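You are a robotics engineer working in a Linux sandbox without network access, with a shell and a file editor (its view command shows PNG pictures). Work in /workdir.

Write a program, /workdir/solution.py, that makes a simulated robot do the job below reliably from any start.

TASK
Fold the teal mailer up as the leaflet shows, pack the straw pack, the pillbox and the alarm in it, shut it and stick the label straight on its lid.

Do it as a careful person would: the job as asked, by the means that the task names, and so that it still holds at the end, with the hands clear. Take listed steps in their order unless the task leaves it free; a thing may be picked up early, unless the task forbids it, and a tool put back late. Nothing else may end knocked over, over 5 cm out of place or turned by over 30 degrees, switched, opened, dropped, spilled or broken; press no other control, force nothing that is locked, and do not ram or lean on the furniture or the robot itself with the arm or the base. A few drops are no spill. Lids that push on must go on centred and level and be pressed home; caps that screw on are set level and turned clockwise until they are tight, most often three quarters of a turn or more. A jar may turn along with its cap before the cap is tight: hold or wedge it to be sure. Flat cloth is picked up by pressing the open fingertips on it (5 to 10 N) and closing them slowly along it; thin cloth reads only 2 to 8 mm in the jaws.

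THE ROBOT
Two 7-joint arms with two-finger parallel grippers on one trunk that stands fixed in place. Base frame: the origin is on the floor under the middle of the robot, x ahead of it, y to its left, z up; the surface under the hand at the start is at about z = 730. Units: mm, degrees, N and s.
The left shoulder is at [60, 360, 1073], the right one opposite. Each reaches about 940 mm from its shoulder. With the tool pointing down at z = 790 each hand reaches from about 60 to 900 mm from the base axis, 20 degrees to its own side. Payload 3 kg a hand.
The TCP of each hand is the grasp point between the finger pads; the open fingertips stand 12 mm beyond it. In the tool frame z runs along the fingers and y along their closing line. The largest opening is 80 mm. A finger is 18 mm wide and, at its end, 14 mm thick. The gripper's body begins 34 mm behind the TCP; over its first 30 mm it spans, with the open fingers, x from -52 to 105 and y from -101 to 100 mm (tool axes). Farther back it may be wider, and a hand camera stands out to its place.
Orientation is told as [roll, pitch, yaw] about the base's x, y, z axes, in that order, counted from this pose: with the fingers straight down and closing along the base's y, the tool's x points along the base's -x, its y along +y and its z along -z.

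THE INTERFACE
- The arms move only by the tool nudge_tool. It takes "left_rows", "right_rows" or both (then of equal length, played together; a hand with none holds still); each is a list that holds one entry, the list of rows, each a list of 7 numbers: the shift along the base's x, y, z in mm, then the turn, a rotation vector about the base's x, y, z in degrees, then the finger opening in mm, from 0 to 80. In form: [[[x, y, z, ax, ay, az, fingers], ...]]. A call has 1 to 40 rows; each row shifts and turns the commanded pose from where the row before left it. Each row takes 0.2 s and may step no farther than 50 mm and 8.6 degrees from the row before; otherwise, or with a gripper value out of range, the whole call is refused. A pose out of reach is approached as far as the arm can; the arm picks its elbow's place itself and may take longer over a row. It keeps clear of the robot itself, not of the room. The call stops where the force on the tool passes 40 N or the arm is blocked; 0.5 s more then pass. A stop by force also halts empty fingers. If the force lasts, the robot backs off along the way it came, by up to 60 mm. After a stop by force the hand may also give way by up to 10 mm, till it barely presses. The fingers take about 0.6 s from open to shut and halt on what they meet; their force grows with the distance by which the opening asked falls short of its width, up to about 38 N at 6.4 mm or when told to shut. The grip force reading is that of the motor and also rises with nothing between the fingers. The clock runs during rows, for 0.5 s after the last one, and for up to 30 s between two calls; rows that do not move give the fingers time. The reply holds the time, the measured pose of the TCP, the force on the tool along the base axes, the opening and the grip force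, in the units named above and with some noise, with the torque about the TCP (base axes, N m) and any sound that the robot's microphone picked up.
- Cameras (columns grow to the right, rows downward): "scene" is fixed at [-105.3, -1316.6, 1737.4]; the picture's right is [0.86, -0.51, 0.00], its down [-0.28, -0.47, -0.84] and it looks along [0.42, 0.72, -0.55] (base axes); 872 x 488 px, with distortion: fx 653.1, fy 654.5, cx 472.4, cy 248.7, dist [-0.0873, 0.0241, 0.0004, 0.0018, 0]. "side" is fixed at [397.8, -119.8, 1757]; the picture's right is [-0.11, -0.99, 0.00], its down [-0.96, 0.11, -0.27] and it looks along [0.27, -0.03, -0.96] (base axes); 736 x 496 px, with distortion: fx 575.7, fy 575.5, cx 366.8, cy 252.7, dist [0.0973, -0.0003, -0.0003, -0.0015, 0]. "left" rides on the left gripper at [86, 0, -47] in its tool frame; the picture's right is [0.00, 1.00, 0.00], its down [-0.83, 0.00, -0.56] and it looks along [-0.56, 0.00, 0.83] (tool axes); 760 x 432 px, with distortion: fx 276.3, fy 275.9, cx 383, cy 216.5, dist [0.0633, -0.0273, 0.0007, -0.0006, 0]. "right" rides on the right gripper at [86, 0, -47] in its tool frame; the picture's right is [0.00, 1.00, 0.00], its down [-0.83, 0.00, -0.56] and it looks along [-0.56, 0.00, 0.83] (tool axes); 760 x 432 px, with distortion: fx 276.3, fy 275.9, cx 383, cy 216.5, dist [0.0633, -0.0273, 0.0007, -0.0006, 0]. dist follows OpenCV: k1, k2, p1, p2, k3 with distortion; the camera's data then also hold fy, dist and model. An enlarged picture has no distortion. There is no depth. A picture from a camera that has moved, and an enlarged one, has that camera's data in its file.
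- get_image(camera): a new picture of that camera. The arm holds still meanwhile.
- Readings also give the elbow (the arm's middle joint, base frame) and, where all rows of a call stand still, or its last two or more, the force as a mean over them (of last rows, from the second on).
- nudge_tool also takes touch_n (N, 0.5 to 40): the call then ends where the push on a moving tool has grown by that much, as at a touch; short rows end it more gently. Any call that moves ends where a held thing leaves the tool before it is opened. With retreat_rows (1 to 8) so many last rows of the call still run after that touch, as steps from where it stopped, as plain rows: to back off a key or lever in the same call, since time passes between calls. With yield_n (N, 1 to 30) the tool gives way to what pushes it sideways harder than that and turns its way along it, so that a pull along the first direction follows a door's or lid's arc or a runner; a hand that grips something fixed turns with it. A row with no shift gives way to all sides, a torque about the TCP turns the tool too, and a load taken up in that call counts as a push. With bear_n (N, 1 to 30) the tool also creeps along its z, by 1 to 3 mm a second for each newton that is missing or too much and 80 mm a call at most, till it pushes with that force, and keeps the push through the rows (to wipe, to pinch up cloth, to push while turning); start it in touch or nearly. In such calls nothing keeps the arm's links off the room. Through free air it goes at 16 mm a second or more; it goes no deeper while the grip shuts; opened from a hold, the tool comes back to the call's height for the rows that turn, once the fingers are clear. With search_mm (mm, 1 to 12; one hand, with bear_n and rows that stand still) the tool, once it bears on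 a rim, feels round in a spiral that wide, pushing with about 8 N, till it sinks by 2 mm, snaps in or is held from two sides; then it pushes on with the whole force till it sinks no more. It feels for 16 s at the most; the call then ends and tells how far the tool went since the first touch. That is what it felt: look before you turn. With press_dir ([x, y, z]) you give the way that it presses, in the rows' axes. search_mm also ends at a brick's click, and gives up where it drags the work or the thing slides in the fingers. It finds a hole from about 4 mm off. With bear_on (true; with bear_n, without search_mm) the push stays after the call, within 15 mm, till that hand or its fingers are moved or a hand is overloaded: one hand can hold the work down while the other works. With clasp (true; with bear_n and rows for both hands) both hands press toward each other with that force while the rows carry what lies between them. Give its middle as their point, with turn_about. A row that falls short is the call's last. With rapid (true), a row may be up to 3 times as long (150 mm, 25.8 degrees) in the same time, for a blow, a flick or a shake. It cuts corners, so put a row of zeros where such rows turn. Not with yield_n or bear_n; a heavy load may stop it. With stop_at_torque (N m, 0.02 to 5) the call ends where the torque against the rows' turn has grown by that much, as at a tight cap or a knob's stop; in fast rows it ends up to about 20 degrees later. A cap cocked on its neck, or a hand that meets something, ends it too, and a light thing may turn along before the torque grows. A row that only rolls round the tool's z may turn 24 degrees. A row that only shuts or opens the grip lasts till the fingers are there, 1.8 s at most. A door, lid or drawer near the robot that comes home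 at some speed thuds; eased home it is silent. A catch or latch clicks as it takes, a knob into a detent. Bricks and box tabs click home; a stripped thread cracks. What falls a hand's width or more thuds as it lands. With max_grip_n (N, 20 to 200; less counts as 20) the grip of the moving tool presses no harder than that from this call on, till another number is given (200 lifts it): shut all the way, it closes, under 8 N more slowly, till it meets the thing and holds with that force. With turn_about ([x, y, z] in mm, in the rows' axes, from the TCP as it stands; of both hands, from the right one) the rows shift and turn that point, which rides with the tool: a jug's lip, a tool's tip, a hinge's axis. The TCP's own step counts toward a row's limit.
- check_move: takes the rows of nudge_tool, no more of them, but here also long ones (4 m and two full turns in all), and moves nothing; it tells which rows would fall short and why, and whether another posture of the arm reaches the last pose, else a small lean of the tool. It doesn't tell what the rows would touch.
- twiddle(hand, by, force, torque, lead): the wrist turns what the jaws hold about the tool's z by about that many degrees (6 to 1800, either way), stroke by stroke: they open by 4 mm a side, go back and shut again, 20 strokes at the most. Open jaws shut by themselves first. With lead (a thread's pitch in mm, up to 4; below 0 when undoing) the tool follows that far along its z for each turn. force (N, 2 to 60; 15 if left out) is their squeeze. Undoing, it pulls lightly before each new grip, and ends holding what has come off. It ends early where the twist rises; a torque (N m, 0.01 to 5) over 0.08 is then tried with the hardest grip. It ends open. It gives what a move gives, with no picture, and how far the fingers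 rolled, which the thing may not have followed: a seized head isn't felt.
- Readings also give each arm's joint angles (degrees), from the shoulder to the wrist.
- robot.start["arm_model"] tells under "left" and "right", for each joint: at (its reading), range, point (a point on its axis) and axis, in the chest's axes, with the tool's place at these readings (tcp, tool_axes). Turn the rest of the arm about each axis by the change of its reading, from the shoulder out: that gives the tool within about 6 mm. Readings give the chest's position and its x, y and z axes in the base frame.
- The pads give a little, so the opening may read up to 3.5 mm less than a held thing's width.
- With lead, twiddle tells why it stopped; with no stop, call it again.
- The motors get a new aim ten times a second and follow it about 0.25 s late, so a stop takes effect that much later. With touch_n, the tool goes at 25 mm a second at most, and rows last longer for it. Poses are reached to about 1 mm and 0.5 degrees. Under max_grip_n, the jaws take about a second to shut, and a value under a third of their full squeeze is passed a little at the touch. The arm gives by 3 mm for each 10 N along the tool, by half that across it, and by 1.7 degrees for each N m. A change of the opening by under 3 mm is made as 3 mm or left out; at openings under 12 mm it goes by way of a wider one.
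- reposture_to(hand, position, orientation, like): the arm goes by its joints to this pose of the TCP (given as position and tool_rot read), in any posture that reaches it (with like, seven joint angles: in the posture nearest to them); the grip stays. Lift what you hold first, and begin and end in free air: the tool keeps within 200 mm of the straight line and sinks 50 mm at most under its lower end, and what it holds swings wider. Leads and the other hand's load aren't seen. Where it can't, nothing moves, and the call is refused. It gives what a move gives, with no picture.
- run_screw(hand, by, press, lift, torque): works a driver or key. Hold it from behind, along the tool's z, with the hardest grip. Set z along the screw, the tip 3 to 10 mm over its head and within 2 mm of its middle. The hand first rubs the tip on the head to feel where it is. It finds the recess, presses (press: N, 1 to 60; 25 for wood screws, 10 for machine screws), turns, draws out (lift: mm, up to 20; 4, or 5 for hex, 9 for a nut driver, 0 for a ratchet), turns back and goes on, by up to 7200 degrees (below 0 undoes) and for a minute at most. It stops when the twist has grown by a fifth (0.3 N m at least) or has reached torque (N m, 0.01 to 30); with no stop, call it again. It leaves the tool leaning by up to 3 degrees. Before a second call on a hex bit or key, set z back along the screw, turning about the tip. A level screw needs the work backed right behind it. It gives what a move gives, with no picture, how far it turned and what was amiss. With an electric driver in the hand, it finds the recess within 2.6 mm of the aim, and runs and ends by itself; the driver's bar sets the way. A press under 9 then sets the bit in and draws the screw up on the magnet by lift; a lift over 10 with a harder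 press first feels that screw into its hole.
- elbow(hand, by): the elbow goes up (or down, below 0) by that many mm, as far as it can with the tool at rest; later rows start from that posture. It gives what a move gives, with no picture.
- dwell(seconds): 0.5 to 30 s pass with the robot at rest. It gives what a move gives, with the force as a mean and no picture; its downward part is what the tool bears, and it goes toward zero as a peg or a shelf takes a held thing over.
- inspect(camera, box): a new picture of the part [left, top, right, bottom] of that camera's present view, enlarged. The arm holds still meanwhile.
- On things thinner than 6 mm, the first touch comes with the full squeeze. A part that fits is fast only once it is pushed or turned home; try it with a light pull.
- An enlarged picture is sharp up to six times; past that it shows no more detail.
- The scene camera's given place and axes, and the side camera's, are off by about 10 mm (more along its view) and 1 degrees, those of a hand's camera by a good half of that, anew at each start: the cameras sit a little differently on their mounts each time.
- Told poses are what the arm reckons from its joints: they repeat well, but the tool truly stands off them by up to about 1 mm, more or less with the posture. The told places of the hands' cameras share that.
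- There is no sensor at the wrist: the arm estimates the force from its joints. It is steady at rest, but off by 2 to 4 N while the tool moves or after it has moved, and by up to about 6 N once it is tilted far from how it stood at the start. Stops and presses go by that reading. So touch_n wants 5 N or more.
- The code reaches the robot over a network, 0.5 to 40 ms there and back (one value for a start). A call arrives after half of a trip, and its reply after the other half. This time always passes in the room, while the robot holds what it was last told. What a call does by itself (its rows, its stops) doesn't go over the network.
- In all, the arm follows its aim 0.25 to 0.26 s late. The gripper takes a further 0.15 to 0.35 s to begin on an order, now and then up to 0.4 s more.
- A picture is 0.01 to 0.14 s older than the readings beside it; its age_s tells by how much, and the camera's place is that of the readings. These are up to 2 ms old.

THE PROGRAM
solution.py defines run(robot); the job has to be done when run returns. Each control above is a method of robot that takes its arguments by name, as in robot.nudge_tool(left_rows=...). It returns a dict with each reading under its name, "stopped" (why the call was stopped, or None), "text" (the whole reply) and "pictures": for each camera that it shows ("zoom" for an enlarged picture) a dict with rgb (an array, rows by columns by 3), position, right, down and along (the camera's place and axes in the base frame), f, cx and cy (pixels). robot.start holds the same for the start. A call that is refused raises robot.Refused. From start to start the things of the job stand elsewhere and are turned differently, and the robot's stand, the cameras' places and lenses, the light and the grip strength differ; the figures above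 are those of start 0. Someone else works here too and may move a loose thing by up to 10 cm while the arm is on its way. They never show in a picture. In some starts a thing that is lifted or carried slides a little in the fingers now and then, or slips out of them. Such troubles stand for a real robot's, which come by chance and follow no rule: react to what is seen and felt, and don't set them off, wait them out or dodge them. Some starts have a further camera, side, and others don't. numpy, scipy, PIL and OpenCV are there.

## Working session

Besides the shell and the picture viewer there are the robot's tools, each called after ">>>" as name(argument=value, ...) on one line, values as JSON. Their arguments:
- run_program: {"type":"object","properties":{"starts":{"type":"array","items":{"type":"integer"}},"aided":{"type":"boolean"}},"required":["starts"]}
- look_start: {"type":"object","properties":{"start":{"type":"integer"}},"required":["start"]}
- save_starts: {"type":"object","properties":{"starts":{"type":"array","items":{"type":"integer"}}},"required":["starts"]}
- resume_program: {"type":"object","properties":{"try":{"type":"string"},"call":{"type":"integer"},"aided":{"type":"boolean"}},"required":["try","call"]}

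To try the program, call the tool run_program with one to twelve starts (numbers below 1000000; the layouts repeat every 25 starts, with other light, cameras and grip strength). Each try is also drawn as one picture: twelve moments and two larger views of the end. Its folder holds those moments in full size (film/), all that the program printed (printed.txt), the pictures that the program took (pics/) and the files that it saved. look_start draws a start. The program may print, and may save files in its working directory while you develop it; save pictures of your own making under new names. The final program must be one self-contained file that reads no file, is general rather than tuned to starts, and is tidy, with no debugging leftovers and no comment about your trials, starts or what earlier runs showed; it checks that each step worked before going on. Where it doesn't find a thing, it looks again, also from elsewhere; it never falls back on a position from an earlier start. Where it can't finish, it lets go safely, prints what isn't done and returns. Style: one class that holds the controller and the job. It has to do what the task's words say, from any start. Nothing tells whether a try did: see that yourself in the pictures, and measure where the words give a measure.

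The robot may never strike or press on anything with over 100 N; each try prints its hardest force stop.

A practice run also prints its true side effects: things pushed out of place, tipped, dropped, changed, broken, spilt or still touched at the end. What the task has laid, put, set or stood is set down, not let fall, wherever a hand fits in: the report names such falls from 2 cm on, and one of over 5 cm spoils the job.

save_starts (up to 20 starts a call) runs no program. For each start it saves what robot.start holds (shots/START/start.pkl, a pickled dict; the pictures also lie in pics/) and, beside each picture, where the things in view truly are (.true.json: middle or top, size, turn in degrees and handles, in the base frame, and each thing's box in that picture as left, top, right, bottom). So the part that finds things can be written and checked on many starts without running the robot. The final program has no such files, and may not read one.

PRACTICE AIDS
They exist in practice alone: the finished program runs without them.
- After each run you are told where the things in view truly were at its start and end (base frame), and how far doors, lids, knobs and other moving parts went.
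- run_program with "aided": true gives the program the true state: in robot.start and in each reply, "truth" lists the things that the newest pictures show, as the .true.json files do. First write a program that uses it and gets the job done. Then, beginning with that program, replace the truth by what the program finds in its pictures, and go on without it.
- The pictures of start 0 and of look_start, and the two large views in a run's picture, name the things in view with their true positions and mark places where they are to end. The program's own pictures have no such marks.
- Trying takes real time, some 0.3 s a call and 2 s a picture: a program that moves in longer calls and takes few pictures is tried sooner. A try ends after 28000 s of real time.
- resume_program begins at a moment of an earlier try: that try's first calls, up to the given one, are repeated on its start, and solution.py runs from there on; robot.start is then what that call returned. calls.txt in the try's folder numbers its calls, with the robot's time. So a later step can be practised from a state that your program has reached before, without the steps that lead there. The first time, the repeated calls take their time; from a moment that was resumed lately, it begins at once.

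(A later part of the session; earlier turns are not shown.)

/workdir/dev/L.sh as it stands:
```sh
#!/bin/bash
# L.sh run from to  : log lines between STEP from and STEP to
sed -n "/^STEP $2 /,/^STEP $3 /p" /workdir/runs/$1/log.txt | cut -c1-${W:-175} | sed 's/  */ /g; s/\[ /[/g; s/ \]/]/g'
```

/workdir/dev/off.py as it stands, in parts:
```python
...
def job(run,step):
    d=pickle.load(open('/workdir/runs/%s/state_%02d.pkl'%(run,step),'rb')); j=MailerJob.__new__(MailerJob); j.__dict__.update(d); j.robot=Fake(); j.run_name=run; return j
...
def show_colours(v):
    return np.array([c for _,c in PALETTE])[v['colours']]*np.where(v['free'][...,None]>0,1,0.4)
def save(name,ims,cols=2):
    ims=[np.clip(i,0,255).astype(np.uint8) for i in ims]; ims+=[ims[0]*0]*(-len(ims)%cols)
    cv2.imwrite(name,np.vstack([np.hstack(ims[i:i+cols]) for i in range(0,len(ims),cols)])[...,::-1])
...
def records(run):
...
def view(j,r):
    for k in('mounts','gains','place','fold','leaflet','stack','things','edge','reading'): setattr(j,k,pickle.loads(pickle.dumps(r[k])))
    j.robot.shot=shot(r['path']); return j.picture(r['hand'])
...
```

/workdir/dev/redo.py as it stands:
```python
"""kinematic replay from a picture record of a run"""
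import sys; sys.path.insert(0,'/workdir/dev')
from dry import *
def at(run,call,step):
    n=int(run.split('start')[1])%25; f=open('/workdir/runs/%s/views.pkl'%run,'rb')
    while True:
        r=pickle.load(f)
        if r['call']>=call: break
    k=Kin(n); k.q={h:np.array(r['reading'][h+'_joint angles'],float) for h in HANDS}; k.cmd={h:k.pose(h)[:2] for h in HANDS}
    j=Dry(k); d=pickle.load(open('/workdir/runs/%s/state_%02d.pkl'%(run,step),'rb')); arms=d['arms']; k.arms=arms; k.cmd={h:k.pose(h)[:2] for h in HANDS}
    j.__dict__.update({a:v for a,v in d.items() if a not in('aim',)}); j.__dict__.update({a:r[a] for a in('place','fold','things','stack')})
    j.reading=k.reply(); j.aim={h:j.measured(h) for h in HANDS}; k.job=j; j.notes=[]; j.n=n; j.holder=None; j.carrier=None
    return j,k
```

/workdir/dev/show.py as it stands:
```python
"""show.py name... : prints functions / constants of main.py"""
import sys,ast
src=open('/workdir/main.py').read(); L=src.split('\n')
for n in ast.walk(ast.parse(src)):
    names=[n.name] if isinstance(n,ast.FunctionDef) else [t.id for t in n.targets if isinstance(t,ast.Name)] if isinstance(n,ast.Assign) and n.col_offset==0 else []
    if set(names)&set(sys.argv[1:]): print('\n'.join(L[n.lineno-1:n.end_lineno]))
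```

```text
truly, parts that move: teal mailer right back ear turns from 90 (shut) to 0 (open) degrees: 0 at the start, -10.2 to 151.2 on the way, 89.5 at the end; teal mailer right inner wall turns from 90 (shut) to 0 (open) degrees: -0 at the start, -0 to 114.2 on the way, 85.3 at the end; teal mailer right wall top turns from 90 (shut) to 0 (open) degrees: -0 at the start, -0 to 94.1 on the way, 94.1 at the end; teal mailer right outer wall turns from 90 (shut) to 0 (open) degrees: -0 at the start, -0.1 to 90.5 on the way, 89.6 at the end; teal mailer right lid wing turns from 90 (shut) to 0 (open) degrees: 0 at the start, -1.4 to 160.9 on the way, 95.7 at the end; teal mailer left inner wall turns from 90 (shut) to 0 (open) degrees: -0 at the start, -0 to 108.5 on the way, 88.8 at the end; teal mailer left wall top turns from 90 (shut) to 0 (open) degrees: -0 at the start, -0 to 98 on the way, 90.5 at the end; teal mailer left back ear turns from 90 (shut) to 0 (open) degrees: 0 at the start, -23.6 to 149.6 on the way, 89.5 at the end
The mailer is folded, packed, shut and labelled.

start 424: the program ran to its end; ended at 1460 s after 684 calls; force stops 1, the hardest at 40 N; side effects: none; picture: runs/093_start424/film.png
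truly, at the start (base frame, mm): teal mailer middle [537.0, -168.0, 731.0], turned -97.0 degrees; straw pack middle [498.0, 163.0, 738.0], turned -94.0 degrees; teal mailer inside top [541.0, -168.0, 733.0], turned -97.0 degrees; pillbox middle [742.0, 23.0, 738.0], turned 45.0 degrees; alarm middle [652.0, 134.0, 737.0], turned -153.0 degrees; label middle [634.0, -439.0, 805.0], turned -120.0 degrees; teal mailer right wall top middle [518.0, -327.0, 731.0], turned to -0.0 degrees (shut 90.0, open 0.0); teal mailer right inner wall middle [514.0, -360.0, 731.0], turned to -0.0 degrees (shut 90.0, open 0.0); teal mailer right outer wall middle [522.0, -292.0, 731.0], turned to -0.0 degrees (shut 90.0, open 0.0); teal mailer right front ear middle [443.0, -270.0, 731.0], turned to -0.0 degrees (shut 90.0, open 0.0); teal mailer right back ear middle [605.0, -289.0, 731.0], turned to 0.0 degrees (shut 90.0, open 0.0); label feeder middle [672.0, -460.0, 767.0], turned -120.0 degrees; teal mailer right lid wing middle [688.0, -291.0, 731.0], turned to 0.0 degrees (shut 90.0, open 0.0); teal mailer front wall middle [454.0, -158.0, 731.0], turned to 0.0 degrees (shut 90.0, open 0.0); teal mailer left inner wall middle [559.0, 25.0, 731.0], turned to -0.0 degrees (shut 90.0, open 0.0); teal mailer back wall middle [619.0, -178.0, 731.0], turned to -0.0 degrees (shut 90.0, open 0.0)
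truly, at the end (base frame, mm): teal mailer middle [473.0, -1.0, 731.0], turned -89.0 degrees; straw pack middle [478.0, -1.0, 741.0], turned -90.0 degrees; teal mailer inside top [477.0, -1.0, 733.0], turned -89.0 degrees; pillbox middle [475.0, -2.0, 757.0], turned 90.0 degrees; alarm middle [588.0, 131.0, 737.0], turned -91.0 degrees; label middle [474.0, -25.0, 794.0], turned -89.0 degrees; teal mailer right wall top middle [474.0, -92.0, 794.0], turned to 92.1 degrees (shut 90.0, open 0.0); teal mailer left wall top middle [472.0, 89.0, 794.0], turned to 90.9 degrees (shut 90.0, open 0.0); teal mailer right lid wing middle [475.0, -82.0, 769.0], turned to 93.3 degrees (shut 90.0, open 0.0); teal mailer left lid wing middle [474.0, 79.0, 769.0], turned to 94.1 degrees (shut 90.0, open 0.0); teal mailer right outer wall middle [474.0, -95.0, 763.0], turned to 89.6 degrees (shut 90.0, open 0.0); teal mailer left outer wall middle [472.0, 92.0, 763.0], turned to 89.6 degrees (shut 90.0, open 0.0); teal mailer right inner wall middle [474.0, -88.0, 764.0], turned to 87.2 degrees (shut 90.0, open 0.0); teal mailer left inner wall middle [472.0, 85.0, 764.0], turned to 88.5 degrees (shut 90.0, open 0.0); teal mailer left front ear middle [443.0, 88.0, 762.0], turned to 89.4 degrees (shut 90.0, open 0.0); teal mailer left back ear middle [500.0, 89.0, 761.0], turned to 89.5 degrees (shut 90.0, open 0.0)
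truly, parts that move: teal mailer right wall top turns from 90 (shut) to 0 (open) degrees: -0 at the start, -0 to 93.1 on the way, 92.1 at the end; teal mailer right inner wall turns from 90 (shut) to 0 (open) degrees: -0 at the start, -0 to 119 on the way, 87.2 at the end; teal mailer right outer wall turns from 90 (shut) to 0 (open) degrees: -0 at the start, -0.1 to 90.4 on the way, 89.6 at the end; teal mailer right front ear turns from 90 (shut) to 0 (open) degrees: -0 at the start, -18.8 to 153.2 on the way, 89.5 at the end; teal mailer right back ear turns from 90 (shut) to 0 (open) degrees: 0 at the start, -5.7 to 147.6 on the way, 89.5 at the end; teal mailer right lid wing turns from 90 (shut) to 0 (open) degrees: 0 at the start, 0 to 158.3 on the way, 93.3 at the end; teal mailer front wall turns from 90 (shut) to 0 (open) degrees: 0 at the start, -0.2 to 143.2 on the way, 89.3 at the end; teal mailer left inner wall turns from 90 (shut) to 0 (open) degrees: -0 at the start, -0 to 105.3 on the way, 88.5 at the end
Interrupted: the item slipped out of the fingers
Interrupted: the item slipped out of the fingers
The mailer is folded, packed, shut and labelled.
```

```bash
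cd /workdir; python dev/tally.py 093; grep -H "force on the tool passed" runs/093_*/log.txt | cut -c1-150; W=200 dev/L.sh 093_start424 15 16; W=200 dev/L.sh 093_start414 18 20 | tail -32 | grep -v "feel\|bear"
```

```text
093_start300 err [ 0.8  0.5 -0.1] 5:bw,rfe | 7:bw,lfe
093_start302 err [ 0.4 -0.8 -0.1] 1:I1 | 5:bw,rfe | 7:bw,lfe
093_start304 err [-0.7  0.5  0.1] 2:F1 | 5:bw,rfe | 7:bw,lfe
093_start406 err [-0.4  1.  -0.2] 5:bw,rfe | 7:bw,lfe
093_start410 err [-0.6 -0.7  0.2] 5:bw,rfe | 7:bw,lfe | 18:l,l I1
093_start414 err [0.4 0.6 0.1] 5:bw,rfe | 7:bw,lfe | 15:I1 | 19:FAILED
093_start416 err [1.3 0.5 0. ] 5:bw,rfe | 7:bw,lfe
093_start420 err [-1.  -0.7  0.2] 2:F1 | 5:bw,rfe | 7:bw,lfe
093_start421 err [ 0.   1.  -0.1] 5:bw,rfe | 7:bw,lfe
093_start422 err [-0.8  0.9  0. ] 2:push3 | 5:bw,rfe | 7:bw,lfe
093_start423 err [0.6 0.2 0.2] 5:bw,rfe | 7:bw,lfe
093_start424 err [-0.2  1.3  0.3] 2:fw,fw,fw | 5:bw,rfe | 7:bw,lfe | 8:F1 | 13:I1 | 15:I1
runs/093_start304/log.txt:      STOP call 43 stopped in row 7 (right hand): the force on the tool passed its limit at 40 N (the readings are from afte
runs/093_start420/log.txt:      STOP call 62 stopped in row 6 (left hand): the force on the tool passed its limit at 40 N (the readings are from after
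runs/093_start424/log.txt:      STOP call 347 stopped in row 3 (right hand): the force on the tool passed its limit at 40 N (the readings are from aft
STEP 15 pack the alarm call 543 t 1204.0
 find alarm 1 [697.5 258.2 91.2] err [-2.5 -1.8 1.2]
 find alarm 1 [699.5 257.2 90.] err [-0.5 -2.8 0.]
 feel c551 l[-256 229 8] e[1 0 0] F[-1 2 3] g58/0 [0.2 0.9 0.3] 
 feel c553 l[-256 229 20] e[1 0 0] F[0 1 1] g39/20 [0.2 0.9 0.3] 
 STOP call 554 stopped in row 19 (left hand): the held thing left the tool; the commanded pose is now the measured one
 SOUND call 554 heard: thud
 INTERRUPTED the item slipped out of the fingers ['in_place:2022', 'pack:1911', 'check_hold:1855']
 at c555 l[0 -30 130] e[0 0 0] F[-1 0 1] g0/16 [0.2 0.9 0.5] 
 look c559 t1229 [470.7 0.5 -89.9] err [-0. 0.8 0.2] share 0.94 fw 90/90 bw 90/90 l -60/-61 tf 70/69 rlw 96/93 llw 95/94 cpu 1
 find alarm 4 [476. 34. 86.] err [-112. -97. -3.]
 find alarm 4 [476.2 34. 89.8] err [-111.8 -97. 0.8]
 packed alarm True (array([-130.3, 117.5, 7.]), np.float64(-1.1219123008784777), 180)
STEP 16 raise the lid call 575 t 1246.0
STEP 18 stick the label on call 535 t 1143.8
 find label 1 [840. -441. -112.] err [-1. -1. 0.]
 held label [-3. 2.1 1.] (array([-1.5, 1.8, 35.8]), array([0. , 2.3, 30.6]), -90.0, 42)
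 lay c547 l[21 83 150] e[0 1 0] F[1 -2 -2] g0/16 r[22 -22 82] e[-2 -2 -2] F[1 -2 0] g0/20 [0.5 0.2 -0.] tf 88 
 release c551 l[22 26 71] e[0 0 4] F[0 -3 10] g0/15 r[22 -19 87] e[-2 -3 -2] F[0 -2 -1] g13/0 [0.9 0.2 -0.] tf 88 
 leave c552 l[22 26 71] e[0 0 4] F[0 -3 10] g0/16 r[22 -62 97] e[-2 -3 -2] F[0 0 0] g13/0 [1.2 0.1 0.2] tf 88 
 away c553 l[22 26 71] e[0 0 4] F[0 -3 9] g0/16 r[22 -71 193] e[-1 -3 -2] F[1 -2 0] g13/0 [1.2 0.1 0.2] tf 88 
 look c558 t1197 [499.5 57.5 -90.] err [1. 0.5 -0.] share 0.96 fw 90/89 bw 90/91 *l 89/92 *tf 94/88 rlw 97/93 llw 97/93 cpu 1
 label [-2. 0. 0.] (array([20.5, -1.5, 64.]), np.float64(0.9634301585862204), 3, [792.0, 796.0])
STEP 19 smooth the label down call 558 t 1197.1
 look c593 t1244 [500.8 57.2 -89.7] err [1.2 0.7 0.] share 0.88 fw 90/89 bw 91/91 *l 90/92 *tf 93/88 rlw 97/93 llw 97/93 cpu 1
 label [-2.5 0. 9.] (array([21.2, -1.9, 64.]), np.float64(0.702343520576278), 3, [792.0, 796.0])
FAILED smooth the label down RuntimeError('the label does not lie straight on the lid')
END call 594 t 1246.2 real 2038
```

```bash
cd /workdir; W=200 dev/L.sh 093_start410 18 19 | head -40; for r in 304 420 424; do grep -B3 -A3 "force on the tool passed" runs/093_start$r/log.txt | cut -c1-200| sed 's/  */ /g'; echo; done; python dev/show.py fit_solid filled covered colour_votes name_colours coloured; grep -n "^COLOURS" -A14 main.py; grep -n "^PAPER" main.py; cat dev/off.py
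```

```text
STEP 18 stick the label on call 546 t 1177.0
 find label 1 [483.8 -336. 86.] err [-331.2 15. 155.]
 find label 1 None err None
 find label 4 [816. -355. -68.2] err [1. -4. 0.8]
 find label 1 [481.5 -337.5 90.5] err [-333.5 13.5 159.5]
 find label 1 None err None
 find label 4 [815.5 -354. -72.] err [0.5 -3. -3.]
 INTERRUPTED the label could not be made out ['lay_label:2237', 'peel_label:2221']
 at c574 [-0.4 -0.8 0.4] 
 look c577 t1238 [503.5 56.2 -91.3] err [-0.3 -1. 0.3] share 0.96 fw 90/89 bw 90/91 *l 128/92 *tf 88/88 rlw 97/94 llw 96/94 cpu 1
 label None (array([400.2, 320.4, 75.]), np.float64(22.255138979445263), 0, [805.0, 806.0])
 find label 1 [815.8 -351. -69.2] err [0.8 0. -0.2]
 feel c583 r[408 301 82] e[-1 0 0] F[-1 2 0] g0/25 [-0.7 -1.1 0.2] l 92 
 held label [0.6 0. 0.5] (array([0.2, 2.6, 35.]), array([0. , 2.3, 30.6]), -91.0, 43)
 lay c589 l[23 82 151] e[2 0 1] F[0 0 0] g0/19 r[20 -20 82] e[0 -1 0] F[0 1 0] g0/24 [-0.6 -0.9 0.2] l 92 
 bear c592 l[23 24 70] e[0 0 4] F[-3 -4 12] g0/20 r[20 -19 82] e[0 0 0] F[-1 5 -2] g0/25 [-0.6 -0.9 0.2] l 92 
 release c593 l[23 24 70] e[0 0 4] F[-2 -3 9] g0/20 r[20 -16 88] e[0 -1 0] F[0 0 0] g13/0 [-0.2 -1.1 0.5] l 92 
 leave c594 l[23 24 70] e[0 0 4] F[-3 -4 11] g0/19 r[20 -59 98] e[-1 -2 1] F[-1 1 0] g13/0 [-0.2 -1.1 0.5] l 92 
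 away c595 l[23 25 70] e[0 1 3] F[-2 -2 11] g0/20 r[19 -69 194] e[-1 -2 1] F[-1 1 1] g13/0 [0.1 0.1 0.2] l 92 
 look c600 t1291 [503.9 55.6 -91.2] err [-0.9 -0.9 -0.] share 0.97 fw 90/89 bw 90/91 *l 105/92 *tf 90/88 rlw 97/94 llw 96/94 cpu 1
 label [1. 0. -3.] (array([20.6, -0.4, 64.]), np.float64(0.19151381881459884), 2, [792.0, 796.0])
STEP 19 smooth the label down call 600 t 1290.8
 look c34 t85 [ 433.1 -172.3 -78.1] err [-0.7 0.5 0.2] share 0.99 cpu 1
STEP 2 raise the front wall call 34 t 84.8
 push [ 433.1 -172.3 -78.1] -> [402. -60. -90.]
 STOP call 43 stopped in row 7 (right hand): the force on the tool passed its limit at 40 N (the readings are from after the stop); the commande
 felt {'left': np.float64(0.1), 'right': np.float64(-0.0)} [7.0, 10.9]
 z [1.4 0.8] [-0.6 0.5 0.1]
 z [1.2 1.6] [-0.6 0.5 0.1]

 look c54 t120 [516. -14.8 7. ] err [-0.4 0.8 0.3] share 0.99 cpu 1
STEP 2 raise the front wall call 54 t 119.5
 push [516. -14.8 7. ] -> [406. 0. -90.]
 STOP call 62 stopped in row 6 (left hand): the force on the tool passed its limit at 40 N (the readings are from after the stop); the commanded
 felt {'left': np.float64(-0.1), 'right': np.float64(-0.7)} [7.0, 1.4]
 z [1.6 1.7] [-0.4 1.1 0.1]
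 z [2.3 2. ] [-0.3 1.3 0.1]

 feel c341 l F[-2 1 6] r[ 91 -20 55] e[1 0 1] F[ 0 -1 3] g80/0 [-0.4 0.4 0.5] rwt 68 row 90 riw 24 fw 91 rbe 96 
 down c345 r[ 83 -22 29] e[1 0 0] F[ 2 -1 3] g45/1 [11.1 0.5 0.7] riw 68 row 90 rwt 70 rbe 95 
 feel c346 r[ 90 -22 25] e[0 0 0] F[-2 -1 1] g10/10 [ 1.1 1.5 -0.1] riw 114 row 90 rwt 63 
 STOP call 347 stopped in row 3 (right hand): the force on the tool passed its limit at 40 N (the readings are from after the stop); the commande
 bear c348 r[ 90 -21 23] e[ 0 0 10] F[ 5 -7 30] g10/9 [ 1.4 2.5 -0.1] row 90 riw 119 rwt 59 
 feel c349 r[ 90 -21 23] e[ 0 0 12] F[ 6 -8 35] g10/9 [ 1.4 2.5 -0.1] row 90 riw 116 rwt 62 
 feel c350 r[ 89 -23 24] e[ 0 0 -1] F[0 0 0] g9/4 [ 0.1 2.4 -0.1] riw 118 row 90 rwt 61 

def name_colours(rgb):
    """For each pixel, the number of the nearest in PALETTE; hue counts more than brightness."""
    def features(colours):
        logs = np.log(colours + 10)
        return logs - 0.72 * logs.mean(-1, keepdims=True)

    known = features(np.array([colour for _, colour in PALETTE], np.float32))
    seen = features(cv2.GaussianBlur(rgb, (0, 0), 0.7))
    return np.argmax(seen @ known.T - (known ** 2).sum(1) / 2, -1).astype(np.uint8)
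def coloured(view, names):
    return np.array([name in names.split() for name, _ in PALETTE])[view['colours']]
def colour_votes(view, wanted, tolerated='grey'):
    """+1 where a view shows the wanted colours, 0 where tolerated ones or the robot, else -1."""
    return np.float32(np.where(coloured(view, wanted), 1, coloured(view, tolerated) - 1)) * view['free']
def covered(views, votes, corners):
    """The sum of the views' votes within the outline of a solid."""
    return sum(overlap(vote, [hull(project(view, corners))]) for view, vote in zip(views, votes))
def filled(views, colours, corners):
    """The share of a solid's visible outline that shows certain colours."""
    shown = covered(views, [coloured(view, colours) * view['free'] for view in views], corners)
    return shown / max(150, covered(views, [view['free'] for view in views], corners))
def fit_solid(views, colours, corners_at, start, steps):
    """Finds the values for which a solid's outline covers certain colours best; and their share."""
    votes = [colour_votes(view, colours) for view in views]
    values, _ = climb(lambda values: covered(views, votes, corners_at(values)), start, steps, 5)
    return values, filled(views, colours, corners_at(values))
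29:COLOURS = {'table': (140, 125, 97), 'pink': (165, 100, 120), 'red': (125, 40, 35),
30-           'orange': (150, 75, 32), 'yellow': (150, 120, 28), 'green': (45, 95, 48),
31-           'teal': (40, 88, 86), 'blue': (40, 63, 112), 'violet': (78, 45, 108),
32-           'grey': (80, 80, 77), 'white': (180, 177, 166), 'black': (42, 44, 46), 'shade': (38, 34, 26)}
33-LIGHTS = {'table': (1, 0.5), 'grey': (1,), 'white': (1,), 'shade': (1,)}
34-PALETTE = [(name, np.multiply(colour, light)) for name, colour in COLOURS.items()
35-           for light in LIGHTS.get(name, (1, 0.5, 0.27))]
36-PAPER = 'white table'           # in a warm shadow the label's paper takes on the table's hue
37-# For each thing: length, width, foot and top of its coloured part; its colours; the colours
38-# that tell it from the others; and the colours around it.
39-THINGS = {'straw pack': ((130, 36, 0, 16), 'pink white', 'pink', 'table shade teal'),
40-          'pillbox': ((119, 32, 16, 16), 'red orange yellow green blue violet white', 'green blue violet',
41-                      'table shade teal'),
42-          'alarm': ((62, 40, 9, 15), 'grey black red white', 'red pink', 'table shade teal'),
43-          'label': ((55, 80, 75, 75), 'white', 'white', 'grey black shade')}
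36:PAPER = 'white table'           # in a warm shadow the label's paper takes on the table's hue
"""Offline views from a run's pictures."""
import sys,pickle,json,glob,os,numpy as np,cv2
sys.path.insert(0,'/workdir')
import main; from main import *
np.set_printoptions(precision=1,suppress=True,linewidth=220)
class Fake:
    Refused=ValueError
    def get_image(s,camera): return {'pictures':{camera:s.shot}}
def job(run,step):
    d=pickle.load(open('/workdir/runs/%s/state_%02d.pkl'%(run,step),'rb')); j=MailerJob.__new__(MailerJob); j.__dict__.update(d); j.robot=Fake(); j.run_name=run; return j
def shot(path):
    d=json.load(open(path[:-4]+'.json')); d['rgb']=cv2.imread(path)[...,::-1].copy(); return d
def view_old(j,n,jaws=80):
    p=glob.glob('/workdir/runs/%s/pics/%03d_*.png'%(j.run_name,n))[0]; hand=p.split('_')[-1][:-4]; s=shot(p); j.robot.shot=s
    A=np.array([s['right'],s['down'],s['along']]); C=np.array([[0,1,0],[-.829,0,-.559],[-.559,0,.829]]); ax=Rotation.from_matrix(A.T@C).as_matrix(); tcp=np.array(s['position'])-ax@[86,0,-47]
    j.robot_solids=lambda viewer:[tcp+finger_corners(jaws,sg)@ax.T for sg in (1,-1)]
    j.measured=lambda h:(tcp,ax,jaws)
    return j.picture(hand)
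def show_colours(v):
    return np.array([c for _,c in PALETTE])[v['colours']]*np.where(v['free'][...,None]>0,1,0.4)
def save(name,ims,cols=2):
    ims=[np.clip(i,0,255).astype(np.uint8) for i in ims]; ims+=[ims[0]*0]*(-len(ims)%cols)
    cv2.imwrite(name,np.vstack([np.hstack(ims[i:i+cols]) for i in range(0,len(ims),cols)])[...,::-1])
def draw(im,v,corners,col=(255,0,255)):
    cv2.polylines(im,[np.round(hull(project(v,corners))*8).astype(np.int32)],True,col,1,cv2.LINE_AA,3); return im
def records(run):
    f=open('/workdir/runs/%s/views.pkl'%run,'rb'); out=[]
    while True:
        try: out.append(pickle.load(f))
        except EOFError: break
    pics=sorted(p for p in glob.glob('/workdir/runs/%s/pics/*.png'%run) if not p.split('/')[-1].startswith('000') and p.endswith(('left.png','right.png')))
    eyes=[(p,np.array(json.load(open(p[:-4]+'.json'))['position'])) for p in pics]; k=0
    for r in out:
        while np.abs(eyes[k][1]-r['eye']).max()>.06: k+=1
        r['path']=eyes[k][0]; k+=1
    return out
def view(j,r):
    for k in('mounts','gains','place','fold','leaflet','stack','things','edge','reading'): setattr(j,k,pickle.loads(pickle.dumps(r[k])))
    j.robot.shot=shot(r['path']); return j.picture(r['hand'])
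def true_fold(r): return {n[12:]:t['now'] for n,t in r['truth'].items() if 'now' in t and n.startswith('teal mailer ')}
def crop(im,v,place,size=260,scale=2):
    c=project(v,placed(place,[[0,10,30]]))[0].astype(int); im=np.pad(im,((size,size),(size,size),(0,0))); h=size//2
    return cv2.resize(im[c[1]+size-h:c[1]+size+h,c[0]+size-h:c[0]+size+h],None,fx=scale,fy=scale,interpolation=cv2.INTER_CUBIC)
```

```bash
cd /workdir/dev; export OMP_NUM_THREADS=1 OPENBLAS_NUM_THREADS=1; cat > t_s.py <<'E'
from off import *
ims=[]
def add(run,step,calls):
    j=job(run,step); R=records(run)
    for r in R:
        if r['call'] in calls:
            v=view(j,r); print(run,r['call'],r['hand'],r['by'][-2:]); ims.append(v['rgb']); ims.append(show_colours(v))
add('093_start424',15,(558,559))
add('093_start414',19,(592,593))
save('m.png',ims,2)
ims=[]
R=records('093_start410'); print([(r['call'],r['by'][-1]) for r in R if 546<=r['call']<=582])
add('093_start410',18,[r['call'] for r in R if 546<=r['call']<=582 and r['by'][-1]=='peel_label'][:3])
save('m2.png',ims,2)
E
python t_s.py
```

```text
093_start424 558 left ['look', 'look']
093_start424 559 right ['look', 'look']
093_start414 592 left ['look', 'look']
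093_start414 593 right ['look', 'look']
[(546, 'look'), (548, 'peel_label'), (550, 'peel_label'), (555, 'overview'), (556, 'overview'), (558, 'overview'), (559, 'overview'), (562, 'peel_label'), (564, 'peel_label'), (569, 'overview'), (570, 'overview'), (572, 'overview'), (573, 'overview'), (576, 'look'), (577, 'look'), (579, 'peel_label')]
093_start410 548 right ['lay_label', 'peel_label']
093_start410 550 right ['lay_label', 'peel_label']
093_start410 562 right ['lay_label', 'peel_label']
```

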